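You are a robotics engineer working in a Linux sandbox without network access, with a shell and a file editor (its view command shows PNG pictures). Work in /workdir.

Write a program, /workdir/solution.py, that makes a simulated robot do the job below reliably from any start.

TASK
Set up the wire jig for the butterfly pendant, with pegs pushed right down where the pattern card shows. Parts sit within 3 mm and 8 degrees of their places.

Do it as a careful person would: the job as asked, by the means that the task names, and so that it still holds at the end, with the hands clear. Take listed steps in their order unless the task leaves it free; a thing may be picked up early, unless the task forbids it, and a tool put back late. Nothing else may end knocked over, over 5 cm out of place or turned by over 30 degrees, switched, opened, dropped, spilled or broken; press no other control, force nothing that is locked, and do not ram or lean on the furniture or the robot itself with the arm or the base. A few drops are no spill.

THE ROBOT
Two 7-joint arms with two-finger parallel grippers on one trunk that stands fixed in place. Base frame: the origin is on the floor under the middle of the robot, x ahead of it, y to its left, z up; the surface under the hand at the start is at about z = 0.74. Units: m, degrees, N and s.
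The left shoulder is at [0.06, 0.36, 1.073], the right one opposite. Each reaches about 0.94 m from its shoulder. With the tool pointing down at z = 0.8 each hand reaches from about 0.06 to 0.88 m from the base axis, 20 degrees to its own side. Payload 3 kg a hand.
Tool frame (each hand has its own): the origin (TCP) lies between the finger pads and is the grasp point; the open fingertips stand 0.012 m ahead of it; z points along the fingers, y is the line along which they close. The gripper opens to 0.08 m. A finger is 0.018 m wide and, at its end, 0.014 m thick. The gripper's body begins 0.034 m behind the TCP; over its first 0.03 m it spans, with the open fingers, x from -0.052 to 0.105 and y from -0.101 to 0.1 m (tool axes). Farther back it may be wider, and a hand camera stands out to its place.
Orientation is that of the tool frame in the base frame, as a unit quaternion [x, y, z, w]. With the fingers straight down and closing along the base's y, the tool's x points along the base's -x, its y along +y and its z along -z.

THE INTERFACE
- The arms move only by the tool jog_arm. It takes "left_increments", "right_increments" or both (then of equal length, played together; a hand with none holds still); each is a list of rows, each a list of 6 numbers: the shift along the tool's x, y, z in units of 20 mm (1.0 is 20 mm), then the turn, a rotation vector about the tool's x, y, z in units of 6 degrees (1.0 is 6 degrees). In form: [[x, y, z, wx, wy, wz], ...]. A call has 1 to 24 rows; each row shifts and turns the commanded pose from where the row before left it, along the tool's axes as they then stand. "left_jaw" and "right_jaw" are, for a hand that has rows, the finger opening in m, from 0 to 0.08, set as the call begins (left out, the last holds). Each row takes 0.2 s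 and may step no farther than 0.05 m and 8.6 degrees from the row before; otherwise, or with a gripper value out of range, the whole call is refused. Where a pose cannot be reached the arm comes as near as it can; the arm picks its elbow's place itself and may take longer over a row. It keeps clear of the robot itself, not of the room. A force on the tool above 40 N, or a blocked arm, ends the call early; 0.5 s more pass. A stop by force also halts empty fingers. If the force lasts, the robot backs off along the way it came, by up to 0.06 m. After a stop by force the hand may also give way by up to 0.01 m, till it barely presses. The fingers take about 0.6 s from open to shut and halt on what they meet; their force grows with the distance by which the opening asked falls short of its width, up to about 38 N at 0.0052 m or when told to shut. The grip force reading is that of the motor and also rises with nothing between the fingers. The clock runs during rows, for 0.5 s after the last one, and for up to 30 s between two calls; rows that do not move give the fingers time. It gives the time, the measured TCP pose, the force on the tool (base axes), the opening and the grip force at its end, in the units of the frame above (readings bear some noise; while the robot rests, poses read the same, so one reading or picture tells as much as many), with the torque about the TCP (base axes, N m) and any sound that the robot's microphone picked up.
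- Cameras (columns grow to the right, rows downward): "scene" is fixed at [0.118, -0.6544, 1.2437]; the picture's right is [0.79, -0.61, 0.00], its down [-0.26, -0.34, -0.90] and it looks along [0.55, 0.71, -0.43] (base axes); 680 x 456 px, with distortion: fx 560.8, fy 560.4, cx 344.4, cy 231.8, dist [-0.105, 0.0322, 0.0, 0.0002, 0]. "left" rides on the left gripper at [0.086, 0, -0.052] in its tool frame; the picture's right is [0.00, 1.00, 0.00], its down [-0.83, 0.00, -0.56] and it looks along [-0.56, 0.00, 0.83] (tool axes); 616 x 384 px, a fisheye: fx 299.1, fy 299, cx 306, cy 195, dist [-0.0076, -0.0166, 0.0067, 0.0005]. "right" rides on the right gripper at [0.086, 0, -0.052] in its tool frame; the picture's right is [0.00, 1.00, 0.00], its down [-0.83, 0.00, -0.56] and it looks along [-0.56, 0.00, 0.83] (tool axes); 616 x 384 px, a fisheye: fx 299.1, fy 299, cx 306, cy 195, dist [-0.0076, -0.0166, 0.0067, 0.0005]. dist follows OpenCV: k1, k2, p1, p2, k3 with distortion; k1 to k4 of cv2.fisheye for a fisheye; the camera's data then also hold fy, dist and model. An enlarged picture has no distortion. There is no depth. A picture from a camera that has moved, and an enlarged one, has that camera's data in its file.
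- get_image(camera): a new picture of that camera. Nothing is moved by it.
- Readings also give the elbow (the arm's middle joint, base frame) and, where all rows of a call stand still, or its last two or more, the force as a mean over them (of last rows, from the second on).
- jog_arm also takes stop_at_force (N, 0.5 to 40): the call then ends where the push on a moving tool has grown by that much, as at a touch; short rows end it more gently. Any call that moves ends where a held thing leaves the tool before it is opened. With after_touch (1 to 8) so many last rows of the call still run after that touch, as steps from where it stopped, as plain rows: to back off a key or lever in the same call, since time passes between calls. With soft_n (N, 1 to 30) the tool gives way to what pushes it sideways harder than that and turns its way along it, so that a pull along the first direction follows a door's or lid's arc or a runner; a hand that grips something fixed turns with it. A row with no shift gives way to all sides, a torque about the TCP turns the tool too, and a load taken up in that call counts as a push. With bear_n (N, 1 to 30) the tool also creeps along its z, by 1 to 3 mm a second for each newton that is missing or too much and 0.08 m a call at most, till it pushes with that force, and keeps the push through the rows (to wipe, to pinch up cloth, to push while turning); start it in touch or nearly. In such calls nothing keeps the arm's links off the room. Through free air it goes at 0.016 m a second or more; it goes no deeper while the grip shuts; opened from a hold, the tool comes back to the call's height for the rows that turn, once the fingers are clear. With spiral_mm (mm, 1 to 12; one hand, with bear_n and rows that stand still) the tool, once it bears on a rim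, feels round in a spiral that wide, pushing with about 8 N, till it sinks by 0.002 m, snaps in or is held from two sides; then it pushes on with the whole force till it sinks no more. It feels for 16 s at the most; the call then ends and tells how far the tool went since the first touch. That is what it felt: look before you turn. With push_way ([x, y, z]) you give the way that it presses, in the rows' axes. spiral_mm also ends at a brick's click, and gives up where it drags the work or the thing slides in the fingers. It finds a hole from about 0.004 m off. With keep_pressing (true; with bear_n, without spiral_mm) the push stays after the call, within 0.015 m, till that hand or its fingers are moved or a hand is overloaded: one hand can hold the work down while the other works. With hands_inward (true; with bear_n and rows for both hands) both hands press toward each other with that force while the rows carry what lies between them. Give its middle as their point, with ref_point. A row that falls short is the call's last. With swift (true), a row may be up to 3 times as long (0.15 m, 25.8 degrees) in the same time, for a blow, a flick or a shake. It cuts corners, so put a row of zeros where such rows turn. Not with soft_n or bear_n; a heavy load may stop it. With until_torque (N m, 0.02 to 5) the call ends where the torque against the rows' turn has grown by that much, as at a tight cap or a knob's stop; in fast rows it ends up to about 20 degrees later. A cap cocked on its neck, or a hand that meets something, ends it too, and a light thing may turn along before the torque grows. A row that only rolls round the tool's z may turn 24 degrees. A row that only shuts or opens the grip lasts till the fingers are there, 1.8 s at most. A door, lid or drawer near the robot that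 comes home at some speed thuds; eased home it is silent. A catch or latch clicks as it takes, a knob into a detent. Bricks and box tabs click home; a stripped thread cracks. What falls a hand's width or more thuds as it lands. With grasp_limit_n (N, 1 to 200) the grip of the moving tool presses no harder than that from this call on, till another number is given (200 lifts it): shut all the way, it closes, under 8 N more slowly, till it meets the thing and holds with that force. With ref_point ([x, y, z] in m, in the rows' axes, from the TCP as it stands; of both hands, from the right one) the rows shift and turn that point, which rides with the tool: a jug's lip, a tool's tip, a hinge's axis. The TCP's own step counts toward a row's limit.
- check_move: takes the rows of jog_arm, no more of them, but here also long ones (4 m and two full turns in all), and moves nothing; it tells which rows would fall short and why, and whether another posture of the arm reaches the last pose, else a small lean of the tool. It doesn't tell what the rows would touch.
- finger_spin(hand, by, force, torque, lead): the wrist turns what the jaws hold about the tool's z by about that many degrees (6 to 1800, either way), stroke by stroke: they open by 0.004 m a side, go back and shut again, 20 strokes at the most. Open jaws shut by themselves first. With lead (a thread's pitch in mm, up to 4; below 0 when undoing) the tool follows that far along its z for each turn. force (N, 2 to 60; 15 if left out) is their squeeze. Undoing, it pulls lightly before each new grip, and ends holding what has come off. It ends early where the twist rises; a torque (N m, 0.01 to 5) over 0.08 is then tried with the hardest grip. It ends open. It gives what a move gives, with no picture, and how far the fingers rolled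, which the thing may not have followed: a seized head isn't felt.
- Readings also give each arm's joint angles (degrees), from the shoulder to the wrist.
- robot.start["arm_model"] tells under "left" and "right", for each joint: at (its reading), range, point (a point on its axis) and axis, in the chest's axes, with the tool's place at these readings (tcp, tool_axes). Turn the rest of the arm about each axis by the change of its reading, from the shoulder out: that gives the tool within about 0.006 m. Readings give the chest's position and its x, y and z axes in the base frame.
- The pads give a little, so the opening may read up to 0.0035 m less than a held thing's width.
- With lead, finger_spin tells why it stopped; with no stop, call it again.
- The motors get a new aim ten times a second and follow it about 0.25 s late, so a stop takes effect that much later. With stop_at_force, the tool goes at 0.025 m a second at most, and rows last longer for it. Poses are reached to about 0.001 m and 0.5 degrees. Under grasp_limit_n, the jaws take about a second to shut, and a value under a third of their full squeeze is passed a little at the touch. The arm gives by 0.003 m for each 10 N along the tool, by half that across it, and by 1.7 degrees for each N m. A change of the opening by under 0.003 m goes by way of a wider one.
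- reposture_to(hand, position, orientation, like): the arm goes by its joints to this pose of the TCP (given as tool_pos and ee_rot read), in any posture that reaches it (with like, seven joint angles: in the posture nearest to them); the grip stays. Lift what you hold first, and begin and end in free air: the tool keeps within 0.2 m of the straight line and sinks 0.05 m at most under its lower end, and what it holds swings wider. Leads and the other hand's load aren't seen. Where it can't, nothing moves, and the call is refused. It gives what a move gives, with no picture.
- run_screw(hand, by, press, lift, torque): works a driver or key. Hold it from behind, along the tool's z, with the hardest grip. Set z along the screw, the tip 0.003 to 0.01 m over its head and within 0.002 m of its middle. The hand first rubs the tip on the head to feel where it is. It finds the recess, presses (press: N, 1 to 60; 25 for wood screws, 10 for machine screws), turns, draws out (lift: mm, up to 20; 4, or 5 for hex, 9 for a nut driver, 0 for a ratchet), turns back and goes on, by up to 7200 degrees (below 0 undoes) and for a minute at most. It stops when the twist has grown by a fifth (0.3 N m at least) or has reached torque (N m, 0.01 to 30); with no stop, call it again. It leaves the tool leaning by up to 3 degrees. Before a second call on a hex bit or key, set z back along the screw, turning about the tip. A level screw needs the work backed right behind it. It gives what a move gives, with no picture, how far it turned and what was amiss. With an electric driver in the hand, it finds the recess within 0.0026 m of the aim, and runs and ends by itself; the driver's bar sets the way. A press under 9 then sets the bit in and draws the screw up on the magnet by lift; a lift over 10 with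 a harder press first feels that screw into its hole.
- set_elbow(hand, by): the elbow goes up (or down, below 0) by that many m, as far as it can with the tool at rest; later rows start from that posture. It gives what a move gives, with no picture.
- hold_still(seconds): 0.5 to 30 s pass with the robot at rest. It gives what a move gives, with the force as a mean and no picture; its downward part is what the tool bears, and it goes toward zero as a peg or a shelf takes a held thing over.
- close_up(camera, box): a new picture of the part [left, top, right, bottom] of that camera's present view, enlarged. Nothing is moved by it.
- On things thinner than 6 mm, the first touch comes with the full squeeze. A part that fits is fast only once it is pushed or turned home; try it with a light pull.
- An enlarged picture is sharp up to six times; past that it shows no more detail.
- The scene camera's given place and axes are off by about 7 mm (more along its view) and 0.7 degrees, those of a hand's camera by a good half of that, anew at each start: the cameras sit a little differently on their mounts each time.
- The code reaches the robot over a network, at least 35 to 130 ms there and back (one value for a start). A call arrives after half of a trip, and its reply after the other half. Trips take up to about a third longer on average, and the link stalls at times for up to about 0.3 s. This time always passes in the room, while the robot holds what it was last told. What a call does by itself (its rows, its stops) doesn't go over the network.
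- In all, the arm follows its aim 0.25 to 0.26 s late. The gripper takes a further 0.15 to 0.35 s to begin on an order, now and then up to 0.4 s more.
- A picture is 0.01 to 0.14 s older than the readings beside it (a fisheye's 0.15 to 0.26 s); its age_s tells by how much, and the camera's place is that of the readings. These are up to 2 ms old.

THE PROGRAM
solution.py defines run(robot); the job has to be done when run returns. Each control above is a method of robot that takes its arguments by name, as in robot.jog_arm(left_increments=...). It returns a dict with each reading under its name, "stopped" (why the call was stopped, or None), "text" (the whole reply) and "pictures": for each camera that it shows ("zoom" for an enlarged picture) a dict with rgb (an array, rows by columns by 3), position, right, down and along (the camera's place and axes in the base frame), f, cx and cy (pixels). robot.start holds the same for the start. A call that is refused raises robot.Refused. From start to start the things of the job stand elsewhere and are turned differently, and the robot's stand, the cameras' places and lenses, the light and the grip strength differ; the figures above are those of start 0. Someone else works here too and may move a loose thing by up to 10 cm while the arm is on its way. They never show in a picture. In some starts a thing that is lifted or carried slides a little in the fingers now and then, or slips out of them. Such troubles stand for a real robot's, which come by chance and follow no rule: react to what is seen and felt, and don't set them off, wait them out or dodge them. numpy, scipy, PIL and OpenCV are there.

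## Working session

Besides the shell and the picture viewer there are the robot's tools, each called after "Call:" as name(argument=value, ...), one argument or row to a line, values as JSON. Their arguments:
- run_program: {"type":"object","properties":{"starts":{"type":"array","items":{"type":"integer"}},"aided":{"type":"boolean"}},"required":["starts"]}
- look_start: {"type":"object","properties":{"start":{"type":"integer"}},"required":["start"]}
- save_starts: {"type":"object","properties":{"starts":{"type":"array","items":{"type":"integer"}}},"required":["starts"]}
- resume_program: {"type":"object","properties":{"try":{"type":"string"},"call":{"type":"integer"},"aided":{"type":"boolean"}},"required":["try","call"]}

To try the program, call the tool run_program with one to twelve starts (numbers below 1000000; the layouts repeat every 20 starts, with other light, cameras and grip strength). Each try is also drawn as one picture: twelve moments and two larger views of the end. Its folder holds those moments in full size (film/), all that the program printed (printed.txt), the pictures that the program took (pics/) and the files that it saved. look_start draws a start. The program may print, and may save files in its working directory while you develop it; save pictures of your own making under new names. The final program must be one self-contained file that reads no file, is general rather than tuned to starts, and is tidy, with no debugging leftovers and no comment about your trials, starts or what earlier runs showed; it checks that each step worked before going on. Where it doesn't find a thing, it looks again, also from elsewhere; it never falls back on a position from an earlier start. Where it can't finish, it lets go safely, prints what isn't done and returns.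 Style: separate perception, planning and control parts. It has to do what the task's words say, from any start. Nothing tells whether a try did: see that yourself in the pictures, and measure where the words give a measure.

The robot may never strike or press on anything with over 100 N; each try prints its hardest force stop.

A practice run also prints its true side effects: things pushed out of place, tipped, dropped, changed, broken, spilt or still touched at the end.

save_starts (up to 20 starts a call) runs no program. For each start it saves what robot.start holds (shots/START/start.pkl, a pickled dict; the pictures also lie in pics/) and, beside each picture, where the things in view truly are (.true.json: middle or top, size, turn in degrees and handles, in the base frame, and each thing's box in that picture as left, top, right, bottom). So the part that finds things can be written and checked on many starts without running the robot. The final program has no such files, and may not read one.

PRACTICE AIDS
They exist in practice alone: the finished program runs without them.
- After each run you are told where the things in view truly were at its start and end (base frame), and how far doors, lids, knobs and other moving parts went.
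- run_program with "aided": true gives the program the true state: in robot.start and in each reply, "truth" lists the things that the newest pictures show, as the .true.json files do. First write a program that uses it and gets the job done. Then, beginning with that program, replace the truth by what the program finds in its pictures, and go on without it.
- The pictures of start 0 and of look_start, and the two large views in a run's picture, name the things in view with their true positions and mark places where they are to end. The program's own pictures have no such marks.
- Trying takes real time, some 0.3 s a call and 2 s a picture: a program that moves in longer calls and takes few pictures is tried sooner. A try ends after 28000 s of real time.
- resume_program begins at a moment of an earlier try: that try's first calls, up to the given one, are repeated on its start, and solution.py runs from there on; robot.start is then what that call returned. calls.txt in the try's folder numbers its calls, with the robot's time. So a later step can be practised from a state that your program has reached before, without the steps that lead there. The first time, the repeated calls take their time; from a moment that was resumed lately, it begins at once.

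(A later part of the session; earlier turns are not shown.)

Call:
run_program(
  starts=[2004,2025,2048,2070,2091,2112,2133,2154,2176,2197],
)

```text
start 2004: the program ran to its end; ended at 2075 s after 922 calls; force stops 0; side effects: none; picture: runs/023_start2004/film.png
truly, at the start (base frame, m): wire jig plate middle [0.77, 0.0, 0.748], turned -90.0 degrees; blue jig peg middle [0.65, 0.232, 0.755], turned -120.0 degrees; gold jig peg middle [0.765, 0.379, 0.755], turned 160.0 degrees; red jig peg middle [0.78, 0.241, 0.761], turned 88.0 degrees; black jig peg middle [0.829, 0.288, 0.761], turned 88.0 degrees; black jig peg middle [0.835, 0.134, 0.746], turned -148.0 degrees; black jig peg middle [0.739, -0.39, 0.746], turned 57.0 degrees; red jig peg middle [0.77, -0.192, 0.761], turned 90.0 degrees; blue jig peg middle [0.77, -0.24, 0.761], turned 90.0 degrees; red jig peg middle [0.77, -0.288, 0.761], turned 90.0 degrees; black jig peg middle [0.787, -0.142, 0.746], turned 98.0 degrees; gold jig peg middle [0.879, -0.259, 0.755], turned -131.0 degrees; green jig peg middle [0.722, -0.192, 0.761], turned 90.0 degrees; green jig peg middle [0.731, 0.194, 0.761], turned 88.0 degrees; dark peg block middle [0.77, -0.24, 0.749], turned -90.0 degrees; green jig peg middle [0.779, 0.193, 0.761], turned 88.0 degrees
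truly, at the end (base frame, m): wire jig plate middle [0.77, 0.0, 0.748], turned -90.0 degrees; blue jig peg middle [0.734, 0.036, 0.759], turned -135.0 degrees; gold jig peg middle [0.806, 0.054, 0.759], turned 130.0 degrees; red jig peg middle [0.716, 0.0, 0.759], turned 117.0 degrees; black jig peg middle [0.77, 0.036, 0.759], turned 74.0 degrees; black jig peg middle [0.824, 0.019, 0.759], turned -104.0 degrees; black jig peg middle [0.77, -0.035, 0.759], turned -121.0 degrees; red jig peg middle [0.788, 0.001, 0.759], turned 60.0 degrees; blue jig peg middle [0.734, -0.035, 0.759], turned 75.0 degrees; red jig peg middle [0.752, 0.0, 0.759], turned 120.0 degrees; black jig peg middle [0.837, -0.108, 0.746], turned -85.0 degrees; gold jig peg middle [0.806, -0.054, 0.759], turned -131.0 degrees; green jig peg middle [0.722, -0.193, 0.761], turned 90.0 degrees; green jig peg middle [0.731, 0.195, 0.761], turned 89.0 degrees; dark peg block middle [0.77, -0.241, 0.749], turned -90.0 degrees; pale peg block middle [0.78, 0.242, 0.749], turned -91.0 degrees
gold peg set in B2
blue peg set in F3
black peg set in D3
red peg set in G5
red peg set in C5
blue peg set in F7
red peg set in E5
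Taking stock again: the fingers meet something beside a black peg
gold peg set in B8
Taking stock again: a black peg is not where it was
black peg set in D7
black peg set in A4
Taking stock again: the fingers meet something beside a black peg
Taking stock again: a peg is not to be found or cannot be reached
Taking stock again: the fingers meet something beside a black peg
Taking stock again: a peg is not to be found or cannot be reached
Not done: no peg is set in A6.

start 2025: the program ran to its end; ended at 3413 s after 1526 calls; force stops 0; side effects: none; picture: runs/023_start2025/film.png
truly, at the start (base frame, m): wire jig plate middle [0.583, 0.084, 0.748], turned 123.0 degrees; blue jig peg middle [0.432, 0.295, 0.755], turned 9.0 degrees; gold jig peg middle [0.752, 0.478, 0.755], turned -59.0 degrees; red jig peg middle [0.68, 0.335, 0.761], turned 88.0 degrees; black jig peg middle [0.816, 0.339, 0.746], turned 28.0 degrees; black jig peg middle [0.726, 0.286, 0.761], turned 88.0 degrees; black jig peg middle [0.723, -0.286, 0.746], turned -110.0 degrees; red jig peg middle [0.67, -0.092, 0.761], turned 90.0 degrees; blue jig peg middle [0.67, -0.14, 0.761], turned 90.0 degrees; red jig peg middle [0.67, -0.188, 0.761], turned 90.0 degrees; black jig peg middle [0.767, -0.119, 0.746], turned -177.0 degrees; gold jig peg middle [0.782, -0.289, 0.755], turned -105.0 degrees; green jig peg middle [0.63, 0.289, 0.761], turned 88.0 degrees; green jig peg middle [0.678, 0.287, 0.761], turned 88.0 degrees; green jig peg middle [0.622, -0.092, 0.761], turned 90.0 degrees; dark peg block middle [0.67, -0.14, 0.749], turned -90.0 degrees
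truly, at the end (base frame, m): wire jig plate middle [0.583, 0.084, 0.748], turned 123.0 degrees; blue jig peg middle [0.594, 0.134, 0.759], turned -5.0 degrees; gold jig peg middle [0.524, 0.11, 0.759], turned -104.0 degrees; red jig peg middle [0.628, 0.113, 0.759], turned 58.0 degrees; black jig peg middle [0.845, 0.29, 0.746], turned 159.0 degrees; black jig peg middle [0.528, 0.07, 0.759], turned 42.0 degrees; black jig peg middle [0.564, 0.114, 0.759], turned -88.0 degrees; red jig peg middle [0.568, 0.074, 0.759], turned 105.0 degrees; blue jig peg middle [0.633, 0.074, 0.759], turned 90.0 degrees; red jig peg middle [0.598, 0.094, 0.759], turned 120.0 degrees; black jig peg middle [0.602, 0.053, 0.759], turned 164.0 degrees; gold jig peg middle [0.582, 0.019, 0.759], turned -91.0 degrees; green jig peg middle [0.63, 0.289, 0.761], turned 88.0 degrees; pale peg block middle [0.68, 0.335, 0.749], turned -92.0 degrees; green jig peg middle [0.678, 0.287, 0.761], turned 88.0 degrees; teal beaded t-shirt middle [0.876, 0.451, 0.774], its own corners (two of the hem, then the upper outer ends) [[0.955, 0.459, 0.741], [0.884, 0.447, 0.741], [0.827, 0.549, 0.741], [0.93, 0.376, 0.741]], the middle of its top edge [0.789, 0.475, 0.748], 20% lying open
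gold peg set in B8
blue peg set in F7
gold peg set in B2
red peg set in G5
red peg set in C5
Taking stock again: stopped in row 9 (right hand): the held thing left the tool; the commanded pose is now the measured one
red peg set in E5
blue peg set in F3
black peg set in D7
Taking stock again: stopped in row 4 (left hand): the held thing left the tool; the commanded pose is now the measured one
black peg set in A6
black peg set in D3
Taking stock again: a peg is not to be found or cannot be reached
Taking stock again: a peg is not to be found or cannot be reached
Taking stock again: a peg is not to be found or cannot be reached
Not done: no peg is set in A4.

start 2048: the program ran to its end; ended at 584 s after 330 calls; force stops 0; side effects: none; picture: runs/023_start2048/film.png
truly, at the start (base frame, m): wire jig plate middle [0.6, 0.131, 0.748], turned 87.0 degrees; blue jig peg middle [0.628, 0.446, 0.755], turned -104.0 degrees; gold jig peg middle [0.67, 0.388, 0.761], turned 90.0 degrees; red jig peg middle [0.67, 0.34, 0.761], turned 90.0 degrees; black jig peg middle [0.722, 0.44, 0.746], turned 0.0 degrees; black jig peg middle [0.745, 0.213, 0.746], turned -51.0 degrees; black jig peg middle [0.652, -0.344, 0.746], turned 168.0 degrees; red jig peg middle [0.675, -0.075, 0.761], turned 92.0 degrees; blue jig peg middle [0.677, -0.123, 0.761], turned 92.0 degrees; red jig peg middle [0.772, -0.28, 0.755], turned 153.0 degrees; black jig peg middle [0.773, -0.082, 0.746], turned 90.0 degrees; gold jig peg middle [0.726, -0.17, 0.761], turned 92.0 degrees; green jig peg middle [0.622, 0.292, 0.761], turned 90.0 degrees; green jig peg middle [0.67, 0.292, 0.761], turned 90.0 degrees; green jig peg middle [0.627, -0.077, 0.761], turned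 92.0 degrees; dark peg block middle [0.677, -0.123, 0.749], turned -88.0 degrees
truly, at the end (base frame, m): wire jig plate middle [0.6, 0.131, 0.748], turned 87.0 degrees; blue jig peg middle [0.638, 0.165, 0.759], turned -134.0 degrees; gold jig peg middle [0.568, 0.187, 0.759], turned 45.0 degrees; red jig peg middle [0.582, 0.132, 0.759], turned 60.0 degrees; black jig peg middle [0.598, 0.096, 0.759], turned 75.0 degrees; black jig peg middle [0.602, 0.168, 0.759], turned -156.0 degrees; black jig peg middle [0.545, 0.117, 0.759], turned -149.0 degrees; red jig peg middle [0.653, 0.128, 0.759], turned 92.0 degrees; blue jig peg middle [0.633, 0.093, 0.759], turned 137.0 degrees; red jig peg middle [0.618, 0.13, 0.759], turned -177.0 degrees; black jig peg middle [0.547, 0.152, 0.759], turned 3.0 degrees; gold jig peg middle [0.561, 0.079, 0.759], turned 123.0 degrees; green jig peg middle [0.622, 0.292, 0.761], turned 90.0 degrees; pale peg block middle [0.67, 0.34, 0.749], turned -90.0 degrees; green jig peg middle [0.67, 0.292, 0.761], turned 90.0 degrees; teal beaded t-shirt middle [0.875, 0.451, 0.774], its own corners (two of the hem, then the upper outer ends) [[0.955, 0.459, 0.741], [0.884, 0.447, 0.741], [0.827, 0.549, 0.741], [0.93, 0.376, 0.741]], the middle of its top edge [0.789, 0.475, 0.748], 20% lying open
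blue peg set in F7
red peg set in E5
gold peg set in B8
red peg set in C5
red peg set in G5
blue peg set in F3
gold peg set in B2
black peg set in D3
black peg set in D7
black peg set in A6
black peg set in A4
The jig is set up.

start 2070: the program ran to its end; ended at 722 s after 398 calls; force stops 0; side effects: none; picture: runs/023_start2070/film.png
truly, at the start (base frame, m): wire jig plate middle [0.567, -0.027, 0.748], turned -24.0 degrees; blue jig peg middle [0.604, 0.326, 0.755], turned -152.0 degrees; gold jig peg middle [0.672, 0.306, 0.755], turned 59.0 degrees; red jig peg middle [0.67, 0.19, 0.761], turned 90.0 degrees; black jig peg middle [0.797, 0.227, 0.746], turned 56.0 degrees; black jig peg middle [0.757, 0.183, 0.746], turned 100.0 degrees; black jig peg middle [0.72, -0.437, 0.746], turned -77.0 degrees; red jig peg middle [0.639, -0.23, 0.761], turned 95.0 degrees; blue jig peg middle [0.643, -0.278, 0.761], turned 95.0 degrees; red jig peg middle [0.647, -0.326, 0.761], turned 95.0 degrees; black jig peg middle [0.742, -0.218, 0.746], turned -85.0 degrees; gold jig peg middle [0.778, -0.289, 0.755], turned 61.0 degrees; green jig peg middle [0.592, -0.234, 0.761], turned 95.0 degrees; dark peg block middle [0.643, -0.278, 0.749], turned -85.0 degrees; green jig peg middle [0.622, 0.142, 0.761], turned 90.0 degrees; green jig peg middle [0.67, 0.142, 0.761], turned 90.0 degrees
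truly, at the end (base frame, m): wire jig plate middle [0.567, -0.027, 0.748], turned -24.0 degrees; blue jig peg middle [0.52, -0.045, 0.759], turned -10.0 degrees; gold jig peg middle [0.533, 0.028, 0.759], turned 28.0 degrees; red jig peg middle [0.574, -0.011, 0.759], turned 74.0 degrees; black jig peg middle [0.573, 0.03, 0.759], turned -108.0 degrees; black jig peg middle [0.6, -0.042, 0.759], turned -101.0 degrees; black jig peg middle [0.534, -0.012, 0.759], turned -167.0 degrees; red jig peg middle [0.544, -0.076, 0.759], turned 110.0 degrees; blue jig peg middle [0.586, -0.074, 0.759], turned 126.0 degrees; red jig peg middle [0.559, -0.043, 0.759], turned -173.0 degrees; black jig peg middle [0.605, 0.016, 0.759], turned 14.0 degrees; gold jig peg middle [0.631, -0.016, 0.759], turned 76.0 degrees; dark peg block middle [0.643, -0.277, 0.749], turned -85.0 degrees; green jig peg middle [0.591, -0.233, 0.761], turned 95.0 degrees; pale peg block middle [0.67, 0.191, 0.749], turned -90.0 degrees; green jig peg middle [0.622, 0.143, 0.761], turned 90.0 degrees
Taking stock again: a blue peg is not where it was
gold peg set in B2
gold peg set in B8
red peg set in C5
red peg set in G5
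blue peg set in F7
red peg set in E5
blue peg set in F3
black peg set in A4
black peg set in A6
black peg set in D3
black peg set in D7
The jig is set up.

start 2091: the program ran to its end; ended at 698 s after 378 calls; force stops 0; side effects: none; picture: runs/023_start2091/film.png
truly, at the start (base frame, m): wire jig plate middle [0.555, 0.08, 0.748], turned -172.0 degrees; blue jig peg middle [0.651, 0.474, 0.755], turned -113.0 degrees; gold jig peg middle [0.556, 0.306, 0.755], turned -174.0 degrees; red jig peg middle [0.66, 0.292, 0.761], turned 91.0 degrees; black jig peg middle [0.786, 0.368, 0.746], turned 58.0 degrees; black jig peg middle [0.753, 0.105, 0.746], turned -76.0 degrees; black jig peg middle [0.507, -0.179, 0.746], turned -150.0 degrees; red jig peg middle [0.635, -0.068, 0.755], turned -168.0 degrees; blue jig peg middle [0.67, -0.19, 0.761], turned 90.0 degrees; red jig peg middle [0.67, -0.238, 0.761], turned 90.0 degrees; black jig peg middle [0.772, -0.148, 0.746], turned 85.0 degrees; gold jig peg middle [0.746, -0.288, 0.755], turned 129.0 degrees; green jig peg middle [0.622, -0.142, 0.761], turned 90.0 degrees; dark peg block middle [0.67, -0.19, 0.749], turned -90.0 degrees; green jig peg middle [0.613, 0.243, 0.761], turned 91.0 degrees; green jig peg middle [0.661, 0.244, 0.761], turned 91.0 degrees
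truly, at the end (base frame, m): wire jig plate middle [0.555, 0.08, 0.748], turned -172.0 degrees; blue jig peg middle [0.586, 0.12, 0.759], turned -158.0 degrees; gold jig peg middle [0.613, 0.052, 0.759], turned 157.0 degrees; red jig peg middle [0.557, 0.062, 0.759], turned 61.0 degrees; black jig peg middle [0.58, 0.029, 0.759], turned -22.0 degrees; black jig peg middle [0.544, 0.024, 0.759], turned -59.0 degrees; black jig peg middle [0.52, 0.075, 0.759], turned 18.0 degrees; red jig peg middle [0.547, 0.134, 0.759], turned -169.0 degrees; blue jig peg middle [0.514, 0.111, 0.759], turned 103.0 degrees; red jig peg middle [0.553, 0.098, 0.759], turned 150.0 degrees; black jig peg middle [0.59, 0.085, 0.759], turned -98.0 degrees; gold jig peg middle [0.506, 0.037, 0.759], turned -156.0 degrees; pale peg block middle [0.66, 0.292, 0.749], turned -89.0 degrees; green jig peg middle [0.613, 0.243, 0.761], turned 91.0 degrees; green jig peg middle [0.661, 0.244, 0.761], turned 91.0 degrees; dark peg block middle [0.67, -0.19, 0.749], turned -90.0 degrees
blue peg set in F3
gold peg set in B2
red peg set in G5
gold peg set in B8
red peg set in C5
blue peg set in F7
red peg set in E5
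black peg set in A4
black peg set in D3
Taking stock again: a black peg is not where it was
black peg set in D7
black peg set in A6
The jig is set up.

start 2112: the program ran to its end; ended at 623 s after 353 calls; force stops 0; side effects: none; picture: runs/023_start2112/film.png
truly, at the start (base frame, m): wire jig plate middle [0.558, 0.056, 0.748], turned -157.0 degrees; blue jig peg middle [0.658, 0.42, 0.755], turned -121.0 degrees; gold jig peg middle [0.737, 0.452, 0.755], turned -89.0 degrees; red jig peg middle [0.67, 0.29, 0.761], turned 90.0 degrees; black jig peg middle [0.775, 0.385, 0.746], turned -106.0 degrees; black jig peg middle [0.759, 0.116, 0.746], turned 0.0 degrees; black jig peg middle [0.622, -0.238, 0.761], turned 90.0 degrees; red jig peg middle [0.728, -0.007, 0.755], turned 99.0 degrees; blue jig peg middle [0.67, -0.19, 0.761], turned 90.0 degrees; red jig peg middle [0.67, -0.238, 0.761], turned 90.0 degrees; black jig peg middle [0.718, -0.142, 0.761], turned 90.0 degrees; gold jig peg middle [0.794, -0.187, 0.755], turned 90.0 degrees; green jig peg middle [0.622, -0.142, 0.761], turned 90.0 degrees; green jig peg middle [0.622, 0.242, 0.761], turned 90.0 degrees; dark peg block middle [0.67, -0.19, 0.749], turned -90.0 degrees; green jig peg middle [0.67, 0.242, 0.761], turned 90.0 degrees
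truly, at the end (base frame, m): wire jig plate middle [0.558, 0.056, 0.748], turned -157.0 degrees; blue jig peg middle [0.577, 0.103, 0.759], turned -152.0 degrees; gold jig peg middle [0.621, 0.044, 0.759], turned -133.0 degrees; red jig peg middle [0.565, 0.04, 0.759], turned 41.0 degrees; black jig peg middle [0.591, 0.07, 0.759], turned -65.0 degrees; black jig peg middle [0.525, 0.042, 0.759], turned -31.0 degrees; black jig peg middle [0.595, 0.014, 0.759], turned 92.0 degrees; red jig peg middle [0.536, 0.106, 0.759], turned 98.0 degrees; blue jig peg middle [0.511, 0.076, 0.759], turned 104.0 degrees; red jig peg middle [0.55, 0.073, 0.759], turned -164.0 degrees; black jig peg middle [0.562, -0.001, 0.759], turned 105.0 degrees; gold jig peg middle [0.522, 0.002, 0.759], turned 135.0 degrees; pale peg block middle [0.67, 0.29, 0.749], turned -90.0 degrees; green jig peg middle [0.622, 0.242, 0.761], turned 90.0 degrees; green jig peg middle [0.67, 0.242, 0.761], turned 90.0 degrees; dark peg block middle [0.67, -0.192, 0.749], turned -90.0 degrees
gold peg set in B2
blue peg set in F3
red peg set in G5
gold peg set in B8
red peg set in C5
black peg set in A6
blue peg set in F7
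black peg set in A4
red peg set in E5
Taking stock again: the fingers meet something beside a black peg
black peg set in D7
black peg set in D3
The jig is set up.

start 2133: the program ran to its end; ended at 652 s after 361 calls; force stops 0; side effects: none; picture: runs/023_start2133/film.png
truly, at the start (base frame, m): wire jig plate middle [0.531, 0.149, 0.748], turned 89.0 degrees; blue jig peg middle [0.533, 0.341, 0.755], turned -6.0 degrees; gold jig peg middle [0.67, 0.388, 0.761], turned 90.0 degrees; red jig peg middle [0.67, 0.34, 0.761], turned 90.0 degrees; black jig peg middle [0.796, 0.371, 0.746], turned -64.0 degrees; black jig peg middle [0.71, 0.187, 0.746], turned 124.0 degrees; black jig peg middle [0.545, -0.059, 0.746], turned 33.0 degrees; red jig peg middle [0.67, -0.092, 0.761], turned 90.0 degrees; blue jig peg middle [0.67, -0.14, 0.761], turned 90.0 degrees; red jig peg middle [0.529, -0.213, 0.755], turned -152.0 degrees; black jig peg middle [0.718, -0.092, 0.761], turned 90.0 degrees; gold jig peg middle [0.757, -0.262, 0.755], turned -63.0 degrees; green jig peg middle [0.622, -0.092, 0.761], turned 90.0 degrees; green jig peg middle [0.622, 0.292, 0.761], turned 90.0 degrees; dark peg block middle [0.67, -0.14, 0.749], turned -90.0 degrees; green jig peg middle [0.67, 0.292, 0.761], turned 90.0 degrees
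truly, at the end (base frame, m): wire jig plate middle [0.531, 0.149, 0.748], turned 89.0 degrees; blue jig peg middle [0.567, 0.185, 0.759], turned -22.0 degrees; gold jig peg middle [0.496, 0.204, 0.759], turned 45.0 degrees; red jig peg middle [0.513, 0.149, 0.759], turned 61.0 degrees; black jig peg middle [0.478, 0.168, 0.759], turned -20.0 degrees; black jig peg middle [0.53, 0.113, 0.759], turned -46.0 degrees; black jig peg middle [0.531, 0.185, 0.759], turned -120.0 degrees; red jig peg middle [0.585, 0.149, 0.759], turned 43.0 degrees; blue jig peg middle [0.566, 0.112, 0.759], turned 138.0 degrees; red jig peg middle [0.549, 0.149, 0.759], turned -122.0 degrees; black jig peg middle [0.477, 0.132, 0.759], turned 56.0 degrees; gold jig peg middle [0.494, 0.096, 0.759], turned -34.0 degrees; green jig peg middle [0.622, 0.292, 0.761], turned 90.0 degrees; pale peg block middle [0.67, 0.34, 0.749], turned -90.0 degrees; green jig peg middle [0.67, 0.292, 0.761], turned 90.0 degrees; teal beaded t-shirt middle [0.876, 0.451, 0.774], its own corners (two of the hem, then the upper outer ends) [[0.955, 0.459, 0.741], [0.884, 0.447, 0.741], [0.827, 0.549, 0.741], [0.93, 0.376, 0.741]], the middle of its top edge [0.789, 0.475, 0.748], 20% lying open
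blue peg set in F7
red peg set in E5
gold peg set in B2
gold peg set in B8
red peg set in C5
red peg set in G5
Taking stock again: stopped in row 10 (right hand): the held thing left the tool; the commanded pose is now the measured one
blue peg set in F3
black peg set in D3
black peg set in A4
black peg set in D7
black peg set in A6
The jig is set up.

start 2154: the program ran to its end; ended at 554 s after 321 calls; force stops 0; side effects: none; picture: runs/023_start2154/film.png
truly, at the start (base frame, m): wire jig plate middle [0.596, 0.007, 0.748], turned -8.0 degrees; blue jig peg middle [0.635, 0.276, 0.761], turned 77.0 degrees; gold jig peg middle [0.585, 0.338, 0.755], turned 58.0 degrees; red jig peg middle [0.671, 0.218, 0.761], turned 77.0 degrees; black jig peg middle [0.728, 0.255, 0.761], turned 77.0 degrees; black jig peg middle [0.766, 0.173, 0.746], turned -11.0 degrees; black jig peg middle [0.571, -0.227, 0.746], turned 132.0 degrees; red jig peg middle [0.683, -0.205, 0.761], turned 91.0 degrees; blue jig peg middle [0.684, -0.253, 0.761], turned 91.0 degrees; red jig peg middle [0.685, -0.301, 0.761], turned 91.0 degrees; black jig peg middle [0.734, -0.142, 0.746], turned 82.0 degrees; gold jig peg middle [0.681, -0.403, 0.755], turned 127.0 degrees; green jig peg middle [0.613, 0.182, 0.761], turned 77.0 degrees; green jig peg middle [0.66, 0.171, 0.761], turned 77.0 degrees; green jig peg middle [0.635, -0.206, 0.761], turned 91.0 degrees; pale peg block middle [0.671, 0.218, 0.749], turned -103.0 degrees
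truly, at the end (base frame, m): wire jig plate middle [0.595, 0.007, 0.748], turned -7.0 degrees; blue jig peg middle [0.555, -0.025, 0.759], turned 62.0 degrees; gold jig peg middle [0.546, 0.049, 0.759], turned 28.0 degrees; red jig peg middle [0.598, 0.025, 0.759], turned 62.0 degrees; black jig peg middle [0.631, 0.003, 0.759], turned -28.0 degrees; black jig peg middle [0.584, 0.063, 0.759], turned 63.0 degrees; black jig peg middle [0.559, 0.012, 0.759], turned -151.0 degrees; red jig peg middle [0.589, -0.047, 0.759], turned 107.0 degrees; blue jig peg middle [0.627, -0.033, 0.759], turned 122.0 degrees; red jig peg middle [0.593, -0.011, 0.759], turned 151.0 degrees; black jig peg middle [0.62, 0.059, 0.759], turned -119.0 degrees; gold jig peg middle [0.654, 0.036, 0.759], turned 157.0 degrees; dark peg block middle [0.684, -0.253, 0.749], turned -89.0 degrees; green jig peg middle [0.635, -0.206, 0.761], turned 91.0 degrees; pale peg block middle [0.671, 0.218, 0.749], turned -103.0 degrees; green jig peg middle [0.613, 0.182, 0.761], turned 77.0 degrees
gold peg set in B2
gold peg set in B8
blue peg set in F3
red peg set in C5
red peg set in G5
blue peg set in F7
red peg set in E5
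black peg set in A4
black peg set in A6
black peg set in D3
black peg set in D7
The jig is set up.

start 2176: the program ran to its end; ended at 798 s after 429 calls; force stops 0; side effects: none; picture: runs/023_start2176/film.png
truly, at the start (base frame, m): wire jig plate middle [0.599, 0.095, 0.748], turned 36.0 degrees; blue jig peg middle [0.593, 0.276, 0.755], turned -40.0 degrees; gold jig peg middle [0.702, 0.475, 0.755], turned 16.0 degrees; red jig peg middle [0.708, 0.325, 0.761], turned 89.0 degrees; black jig peg middle [0.789, 0.364, 0.746], turned -179.0 degrees; black jig peg middle [0.785, 0.249, 0.746], turned 112.0 degrees; black jig peg middle [0.681, -0.222, 0.746], turned -69.0 degrees; red jig peg middle [0.72, -0.092, 0.761], turned 90.0 degrees; blue jig peg middle [0.72, -0.14, 0.761], turned 90.0 degrees; red jig peg middle [0.766, -0.269, 0.755], turned -93.0 degrees; black jig peg middle [0.782, -0.032, 0.746], turned 12.0 degrees; gold jig peg middle [0.823, -0.179, 0.752], turned 91.0 degrees; green jig peg middle [0.672, -0.092, 0.761], turned 90.0 degrees; dark peg block middle [0.72, -0.14, 0.749], turned -90.0 degrees; green jig peg middle [0.659, 0.278, 0.761], turned 89.0 degrees; green jig peg middle [0.707, 0.277, 0.761], turned 89.0 degrees
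truly, at the end (base frame, m): wire jig plate middle [0.599, 0.095, 0.748], turned 36.0 degrees; blue jig peg middle [0.649, 0.087, 0.759], turned -55.0 degrees; gold jig peg middle [0.622, 0.156, 0.759], turned -6.0 degrees; red jig peg middle [0.588, 0.11, 0.759], turned 59.0 degrees; black jig peg middle [0.628, 0.117, 0.759], turned -152.0 degrees; black jig peg middle [0.582, 0.15, 0.759], turned -106.0 degrees; black jig peg middle [0.552, 0.129, 0.759], turned -73.0 degrees; red jig peg middle [0.609, 0.081, 0.759], turned 43.0 degrees; blue jig peg middle [0.591, 0.045, 0.759], turned 121.0 degrees; red jig peg middle [0.63, 0.052, 0.759], turned -66.0 degrees; black jig peg middle [0.569, 0.074, 0.759], turned -123.0 degrees; gold jig peg middle [0.534, 0.092, 0.759], turned 162.0 degrees; green jig peg middle [0.659, 0.278, 0.761], turned 89.0 degrees; pale peg block middle [0.708, 0.325, 0.749], turned -91.0 degrees; green jig peg middle [0.707, 0.277, 0.761], turned 89.0 degrees; dark peg block middle [0.72, -0.139, 0.749], turned -90.0 degrees
gold peg set in B8
blue peg set in F7
red peg set in G5
red peg set in C5
red peg set in E5
blue peg set in F3
Taking stock again: a black peg is not where it was
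black peg set in A6
gold peg set in B2
black peg set in A4
black peg set in D3
black peg set in D7
The jig is set up.

start 2197: the program ran to its end; ended at 522 s after 291 calls; force stops 0; side effects: none; picture: runs/023_start2197/film.png
truly, at the start (base frame, m): wire jig plate middle [0.676, -0.035, 0.748], turned 86.0 degrees; blue jig peg middle [0.723, 0.303, 0.755], turned 154.0 degrees; gold jig peg middle [0.776, 0.368, 0.755], turned -132.0 degrees; red jig peg middle [0.704, 0.169, 0.761], turned 90.0 degrees; black jig peg middle [0.828, 0.215, 0.746], turned 87.0 degrees; black jig peg middle [0.752, 0.121, 0.761], turned 90.0 degrees; black jig peg middle [0.588, -0.424, 0.746], turned 15.0 degrees; red jig peg middle [0.678, -0.187, 0.755], turned 151.0 degrees; blue jig peg middle [0.694, -0.318, 0.761], turned 102.0 degrees; red jig peg middle [0.704, -0.365, 0.761], turned 102.0 degrees; black jig peg middle [0.752, -0.209, 0.746], turned 93.0 degrees; gold jig peg middle [0.816, -0.299, 0.755], turned 83.0 degrees; green jig peg middle [0.637, -0.281, 0.761], turned 102.0 degrees; dark peg block middle [0.694, -0.318, 0.749], turned -78.0 degrees
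truly, at the end (base frame, m): wire jig plate middle [0.676, -0.035, 0.748], turned 86.0 degrees; blue jig peg middle [0.714, -0.001, 0.759], turned 123.0 degrees; gold jig peg middle [0.645, 0.022, 0.759], turned -162.0 degrees; red jig peg middle [0.658, -0.033, 0.759], turned 75.0 degrees; black jig peg middle [0.673, -0.071, 0.759], turned -60.0 degrees; black jig peg middle [0.623, -0.012, 0.759], turned 30.0 degrees; black jig peg middle [0.621, -0.049, 0.759], turned -85.0 degrees; red jig peg middle [0.694, -0.036, 0.759], turned 166.0 degrees; blue jig peg middle [0.709, -0.073, 0.759], turned 162.0 degrees; red jig peg middle [0.729, -0.039, 0.759], turned 132.0 degrees; black jig peg middle [0.679, 0.001, 0.759], turned -120.0 degrees; gold jig peg middle [0.636, -0.086, 0.759], turned 113.0 degrees; green jig peg middle [0.637, -0.281, 0.761], turned 102.0 degrees; dark peg block middle [0.694, -0.318, 0.749], turned -78.0 degrees; pale peg block middle [0.704, 0.169, 0.749], turned -90.0 degrees; green jig peg middle [0.656, 0.121, 0.761], turned 90.0 degrees
gold peg set in B8
blue peg set in F7
red peg set in E5
gold peg set in B2
red peg set in C5
black peg set in A6
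blue peg set in F3
red peg set in G5
black peg set in D3
black peg set in D7
black peg set in A4
The jig is set up.
```

```bash
cd /workdir; ls runs/023_start2004 | head; ls runs/023_start2004/pics | wc -l; wc -l runs/023_start2004/calls.txt; sed -n 1,5p runs/023_start2004/calls.txt | cut -c1-300; wc -l src/*.py; cat src/80_job.py
```

```text
calls.txt
film
film.png
pics
printed.txt
solution.py
612
922 runs/023_start2004/calls.txt
1 2.0 s jog_arm
2 3.6 s jog_arm
3 5.2 s jog_arm
4 5.3 s get_image
5 7.5 s jog_arm
   96 src/10_head.py
  187 src/20_camera.py
  206 src/30_plate.py
   50 src/35_card.py
  281 src/40_pegs.py
  180 src/45_scene.py
  201 src/60_plan.py
  187 src/65_grasps.py
  121 src/70_control.py
  300 src/80_job.py
 1809 total
# ----------------------------------------------------------------------------
# Control: the job
# ----------------------------------------------------------------------------

MOST_SETBACKS = 10
# What a fit raises when a picture gives it too little to go on.
FIT_FAILURES = (cv2.error, ValueError, IndexError)


class Job:
    def __init__(self, robot):
        readings = dict(robot.start)
        self.setbacks = (Setback, robot.Refused, *FIT_FAILURES)
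        self.arms = {name: Arm(robot, name, readings) for name in SIDE}
        self.reaches = {name: arm.reach for name, arm in self.arms.items()}
        self.scene = Scene()
        self.surveys = 0

    # Getting about

    def route(self, arm, pose, jaw=None):
        if self.scene.card is None:
            return [pose]
        return plan_route(arm.reach, Obstacles(self.scene), arm.pose, pose, max(arm.opening, jaw or 0.0))

    def park(self, arm):
        if not arm.pose.is_near(parking_pose(arm.name), 0.02):
            arm.go(*self.route(arm, parking_pose(arm.name)), rest=0)
        if arm.contorted:
            arm.straighten()

    def travel(self, arm, pose, jaw=None):
        self.park(self.arms[OTHER[arm.name]])
        if arm.contorted and not arm.held:
            self.park(arm)
        arm.go(*self.route(arm, pose, jaw), jaw=jaw)

    def view_from_above(self, point, distance, slant=0):
        viewpoint = plan_viewpoint(self.reaches, Obstacles(self.scene), point, distance, slant)
        if viewpoint is None:
            raise OutOfSight(f"no camera gets near {point.round(2)}")
        hand, pose = viewpoint
        self.travel(self.arms[hand], pose)
        return self.arms[hand].look(point, 0.6 * distance)

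    # Taking stock

    def survey(self):
        """Find everything on the table anew."""
        scene, views = self.scene, []
        self.surveys += 1
        for hand, arm in self.arms.items():
            for pose in survey_poses(hand, self.surveys):
                self.travel(arm, pose, jaw=0.08)
                views.append((hand, arm.picture()))
        self.locate_plate(views)
        views = [view for _, view in views]
        card_view = self.read_card()
        scene.blocks, scene.tracks = find_blocks(views), []
        scene.heights = clutter_heights(views + [card_view], scene.card, scene.slabs)
        if scene.seated:
            self.check_plate()
        for view in views:
            scene.observe(view)

    def locate_plate(self, views):
        """Find the plate; the first time, its holes also serve to calibrate both cameras."""
        sightings = plate_sightings(views)
        if not sightings:
            raise Setback("the plate is not to be seen")
        frame = fit_plate(sightings)[0]
        if self.scene.plate is None:
            for hand, arm in self.arms.items():
                for pose in calibration_poses(arm.reach, frame.p):
                    self.travel(arm, pose)
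                    view = arm.look(frame.p, 0.13)
                    holes = find_holes(view, frame.p, 0.14)
                    sightings += [(hand, view, *holes)] if holes else []
            frame, corrections, errors = fit_plate(sightings, list(self.arms))
            if max(errors) > 2.5 or any(sum(s[0] == hand for s in sightings) < 3 for hand in self.arms):
                raise Setback("the views of the plate do not agree")
            for hand, view in views:
                self.arms[hand].correction = corrections[hand]
                view.pose = view.stated @ corrections[hand]
        self.scene.plate = Slab(frame, PLATE_SIZE)

    def read_card(self):
        for hand, pose in card_poses():
            arm = self.arms[hand]
            self.travel(arm, pose)
            wide = arm.picture()
            card = find_card(wide)
            view = card and arm.look(card.p, 0.17)
            card = view and find_card(view)
            pattern = card and read_pattern(view, card)
            if pattern:
                self.scene.card, self.scene.pattern = card, pattern
                return wide
        raise Setback("the pattern card cannot be read")

    def check_plate(self):
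        """Strike out the pegs that no longer show in their holes."""
        scene = self.scene
        view = self.view_from_above(scene.plate.frame.p, 0.23)
        holes = find_holes(view, scene.plate.frame.p, 0.14)
        if holes is None:
            raise Setback("the plate is not where it was")
        scene.plate = Slab(fit_plate([(None, view, *holes)])[0], PLATE_SIZE)
        scene.seated = [cell for cell in scene.seated if shows_peg(view, scene.peg_in(cell), scene.slabs)]

    def search(self):
        """Look closely over the table until a peg turns up that is still wanted."""
        for point in search_points(self.scene):
            with contextlib.suppress(OutOfSight):
                self.scene.observe(self.view_from_above(point, 0.23))
            if next_peg(self.scene):
                return
        self.scene.tried.clear()
        raise PegMissing("a peg is not to be found or cannot be reached")

    # Handling a peg

    def handle(self, track):
        """Look closely at a peg, then bring it to its hole or at least to a better place."""
        scene = self.scene
        slant = (0, 0, 24, 12)[scene.attempts(track.peg) % 4]
        scene.tried.append(track.peg)
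        view = self.view_from_above(track.peg.middle, 0.18, slant)
        if track not in scene.observe_closely(view):
            scene.forget(track)
            if track.confidence > 1.2:
                raise Setback(f"a {track.colour} peg is not where it was")
            return
        track.peg = refine_peg(view, track.peg, track.stance, scene.slabs)
        plan = Planner(scene, self.reaches, track).plan()
        if plan is None:
            return
        arm = self.arms[plan.picker]
        as_planned = self.pick(arm, track, plan.grasp)
        if plan.placer is None or not as_planned:
            self.put_down(arm)
            return
        if plan.placer != plan.picker:
            self.hand_over(arm, self.arms[plan.placer], plan.lean)
        self.seat(self.arms[plan.placer], plan.cell)

    def pick(self, arm, track, grasp):
        """Lift a peg; returns whether it lies between the pads as planned."""
        scene, peg = self.scene, track.peg
        scene.grasps_tried.append(grasp.pose)
        self.travel(arm, grasp.pose.shifted(HOVER * UP), jaw=grasp.opening)
        view = arm.look(peg.middle, 0.045)
        seen = refine_peg(view, peg, track.stance, scene.slabs)
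        if np.linalg.norm(seen.middle - peg.middle) > 0.005 or not shows_peg(view, seen, scene.slabs):
            if not shows_peg(view, peg, scene.slabs):
                raise Setback(f"a {peg.colour} peg is not where it was")
        arm.approach(grasp.pose, 0.02 * UP)
        if not arm.pose.is_near(grasp.pose, 0.0025):
            raise Setback(f"the fingers meet something beside a {peg.colour} peg")
        scene.forget(track)
        as_planned = arm.grip(peg, grasp.width)
        if not arm.held or arm.opening > grasp.width + 0.002:
            arm.let_go(grasp.opening - arm.opening - PAD_GIVE)
            raise Setback(f"the fingers did not close on a {peg.colour} peg")
        arm.lift(HOVER)
        return as_planned

    def hand_over(self, giver, taker, lean):
        offer, hold = handover_poses(giver.name, giver.held, lean)
        self.travel(giver, offer)
        peg = giver.held.carried_by(giver.pose)
        hold = hold.shifted(giver.pose.p - offer.p)
        taker.go(hold.shifted(-0.09 * peg.axis), hold.shifted(-0.03 * peg.axis), jaw=2 * peg.radius + 0.016, rest=0)
        taker.approach(hold, -0.015 * peg.axis)
        taken = taker.grip(peg, 2 * peg.radius)
        leaver, way = (giver, peg.axis - giver.pose.R[:, 2]) if taken else (taker, -peg.axis)
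        leaver.let_go(0.014)
        leaver.go(leaver.pose.shifted(0.06 * unit(way)), step=0.02, rest=0)
        self.park(leaver)
        if not taken:
            raise Setback(f"the {taker.name} hand did not get hold of the {peg.colour} peg")

    def seat(self, arm, cell):
        """Put the held peg into its hole, push it home and see that it stays there."""
        scene, colour = self.scene, arm.held.colour
        self.travel(arm, self.seating_pose(arm, cell).shifted(HOVER * UP))
        for _ in range(3):
            frame = follow_plate(arm.look(scene.hole(cell), 0.07), scene.plate.frame)
            if frame is None:
                raise Setback("the plate is not where it was")
            scene.plate = Slab(frame, PLATE_SIZE)
            held = fit_held_peg(arm.look(arm.pose.to_world(arm.held.shoulder), 0.028), arm.held)
            if held is None:
                raise Setback(f"the {colour} peg has slipped in the fingers")
            arm.held = held
            if self.push_home(arm, self.seating_pose(arm, cell)):
                break
            arm.lift(HOVER - PIN_LENGTH)
        else:
            raise Setback(f"the {colour} peg does not go into {cell_name(cell)}")
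        arm.let_go()
        arm.lift(HOVER + 0.01)
        peg = scene.peg_in(cell)
        if not stands_at(arm.look(peg.middle, 0.045), peg, scene.slabs):
            raise Setback(f"the {colour} peg does not sit in {cell_name(cell)}")
        scene.seated.append(cell)
        print(f"{colour} peg set in {cell_name(cell)}")

    def seating_pose(self, arm, cell):
        grasp = plan_insertion(arm.reach, Obstacles(self.scene), arm.held, self.scene.hole(cell), 0.0005)[1]
        if grasp is None:
            raise Setback(f"the {arm.held.colour} peg cannot be set as it is held")
        return grasp.pose

    @staticmethod
    def push_home(arm, seated):
        """Lower the pin into its hole and press; returns whether the head came down on the plate."""
        arm.go(seated.shifted(HOVER * UP), rest=0)
        arm.approach(seated.shifted((PIN_LENGTH + 0.003) * UP), 0.008 * UP)
        arm.move(seated.shifted(-0.004 * UP), step=0.002, stop_at_force=6)
        if arm.opening > 0.002 and arm.pose.p[2] - seated.p[2] > PIN_LENGTH - 0.004:
            arm.jog(np.zeros((3, 6)), bear_n=10, spiral_mm=4, push_way=(-UP @ arm.pose.R).tolist())
        if arm.opening < 0.002:
            raise Setback(f"the {arm.held.colour} peg has left the fingers")
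        return arm.pose.p[2] - seated.p[2] < 0.003

    def put_down(self, arm):
        """Set the held peg on a free part of the table."""
        pose = plan_set_down(arm.reach, Obstacles(self.scene), arm.pose, arm.held)
        self.travel(arm, pose.shifted(HOVER * UP))
        arm.approach(pose.shifted(0.006 * UP), 0.0)
        arm.move(pose.shifted(-0.001 * UP), step=0.001, stop_at_force=2.5)
        peg = arm.held.carried_by(arm.pose)
        arm.let_go(0.016)
        arm.lift(HOVER)
        self.scene.observe(self.view_from_above(peg.middle, 0.18, slant=24))

    def clear_hands(self):
        """Put down whatever is held and withdraw both hands."""
        for arm in self.arms.values():
            if arm.opening < 0.002:
                arm.held = None
        for arm in sorted(self.arms.values(), key=lambda arm: arm.held is not None):
            if arm.pose.p[2] < TABLE_Z + HOVER + 0.01:
                arm.lift(HOVER)
            if arm.held:
                self.put_down(arm)
            self.park(arm)

    def work(self):
        """Set pegs until the plate shows the whole pattern."""
        self.survey()
        while self.scene.open_cells():
            track = next_peg(self.scene)
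            if track:
                self.handle(track)
            else:
                self.search()
        self.check_plate()
        if self.scene.open_cells():
            raise Setback("a peg has left its hole")

    def run(self):
        """Work on through setbacks for as long as the pattern keeps growing."""
        setbacks, most_seated, done = 0, 0, False
        while not done and setbacks < MOST_SETBACKS:
            try:
                self.clear_hands()
                self.work()
                done = True
            except self.setbacks as setback:
                print(f"Taking stock again: {setback}")
                if len(self.scene.seated) > most_seated:
                    setbacks, most_seated = 0, len(self.scene.seated)
                setbacks += getattr(setback, "weight", 1)
        self.withdraw()
        print("The jig is set up." if done else f"Not done: {self.shortfall()}.")

    def shortfall(self):
        if not self.scene.pattern:
            return "no peg is set, as the plate or the card was not found"
        if self.scene.open_cells():
            return "no peg is set in " + ", ".join(map(cell_name, self.scene.open_cells()))
        return "every peg is set, but the last look at the plate failed"

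    def withdraw(self):
        """End with both hands empty and clear of the table."""
        try:
            self.clear_hands()
        except self.setbacks:
            for arm in self.arms.values():
                with contextlib.suppress(*self.setbacks):
                    if arm.held:
                        arm.move(arm.pose.shifted((TABLE_Z - arm.pose.p[2]) * UP), step=0.003, stop_at_force=2.5)
                        arm.let_go()
                    self.park(arm)


def run(robot):
    Job(robot).run()
```

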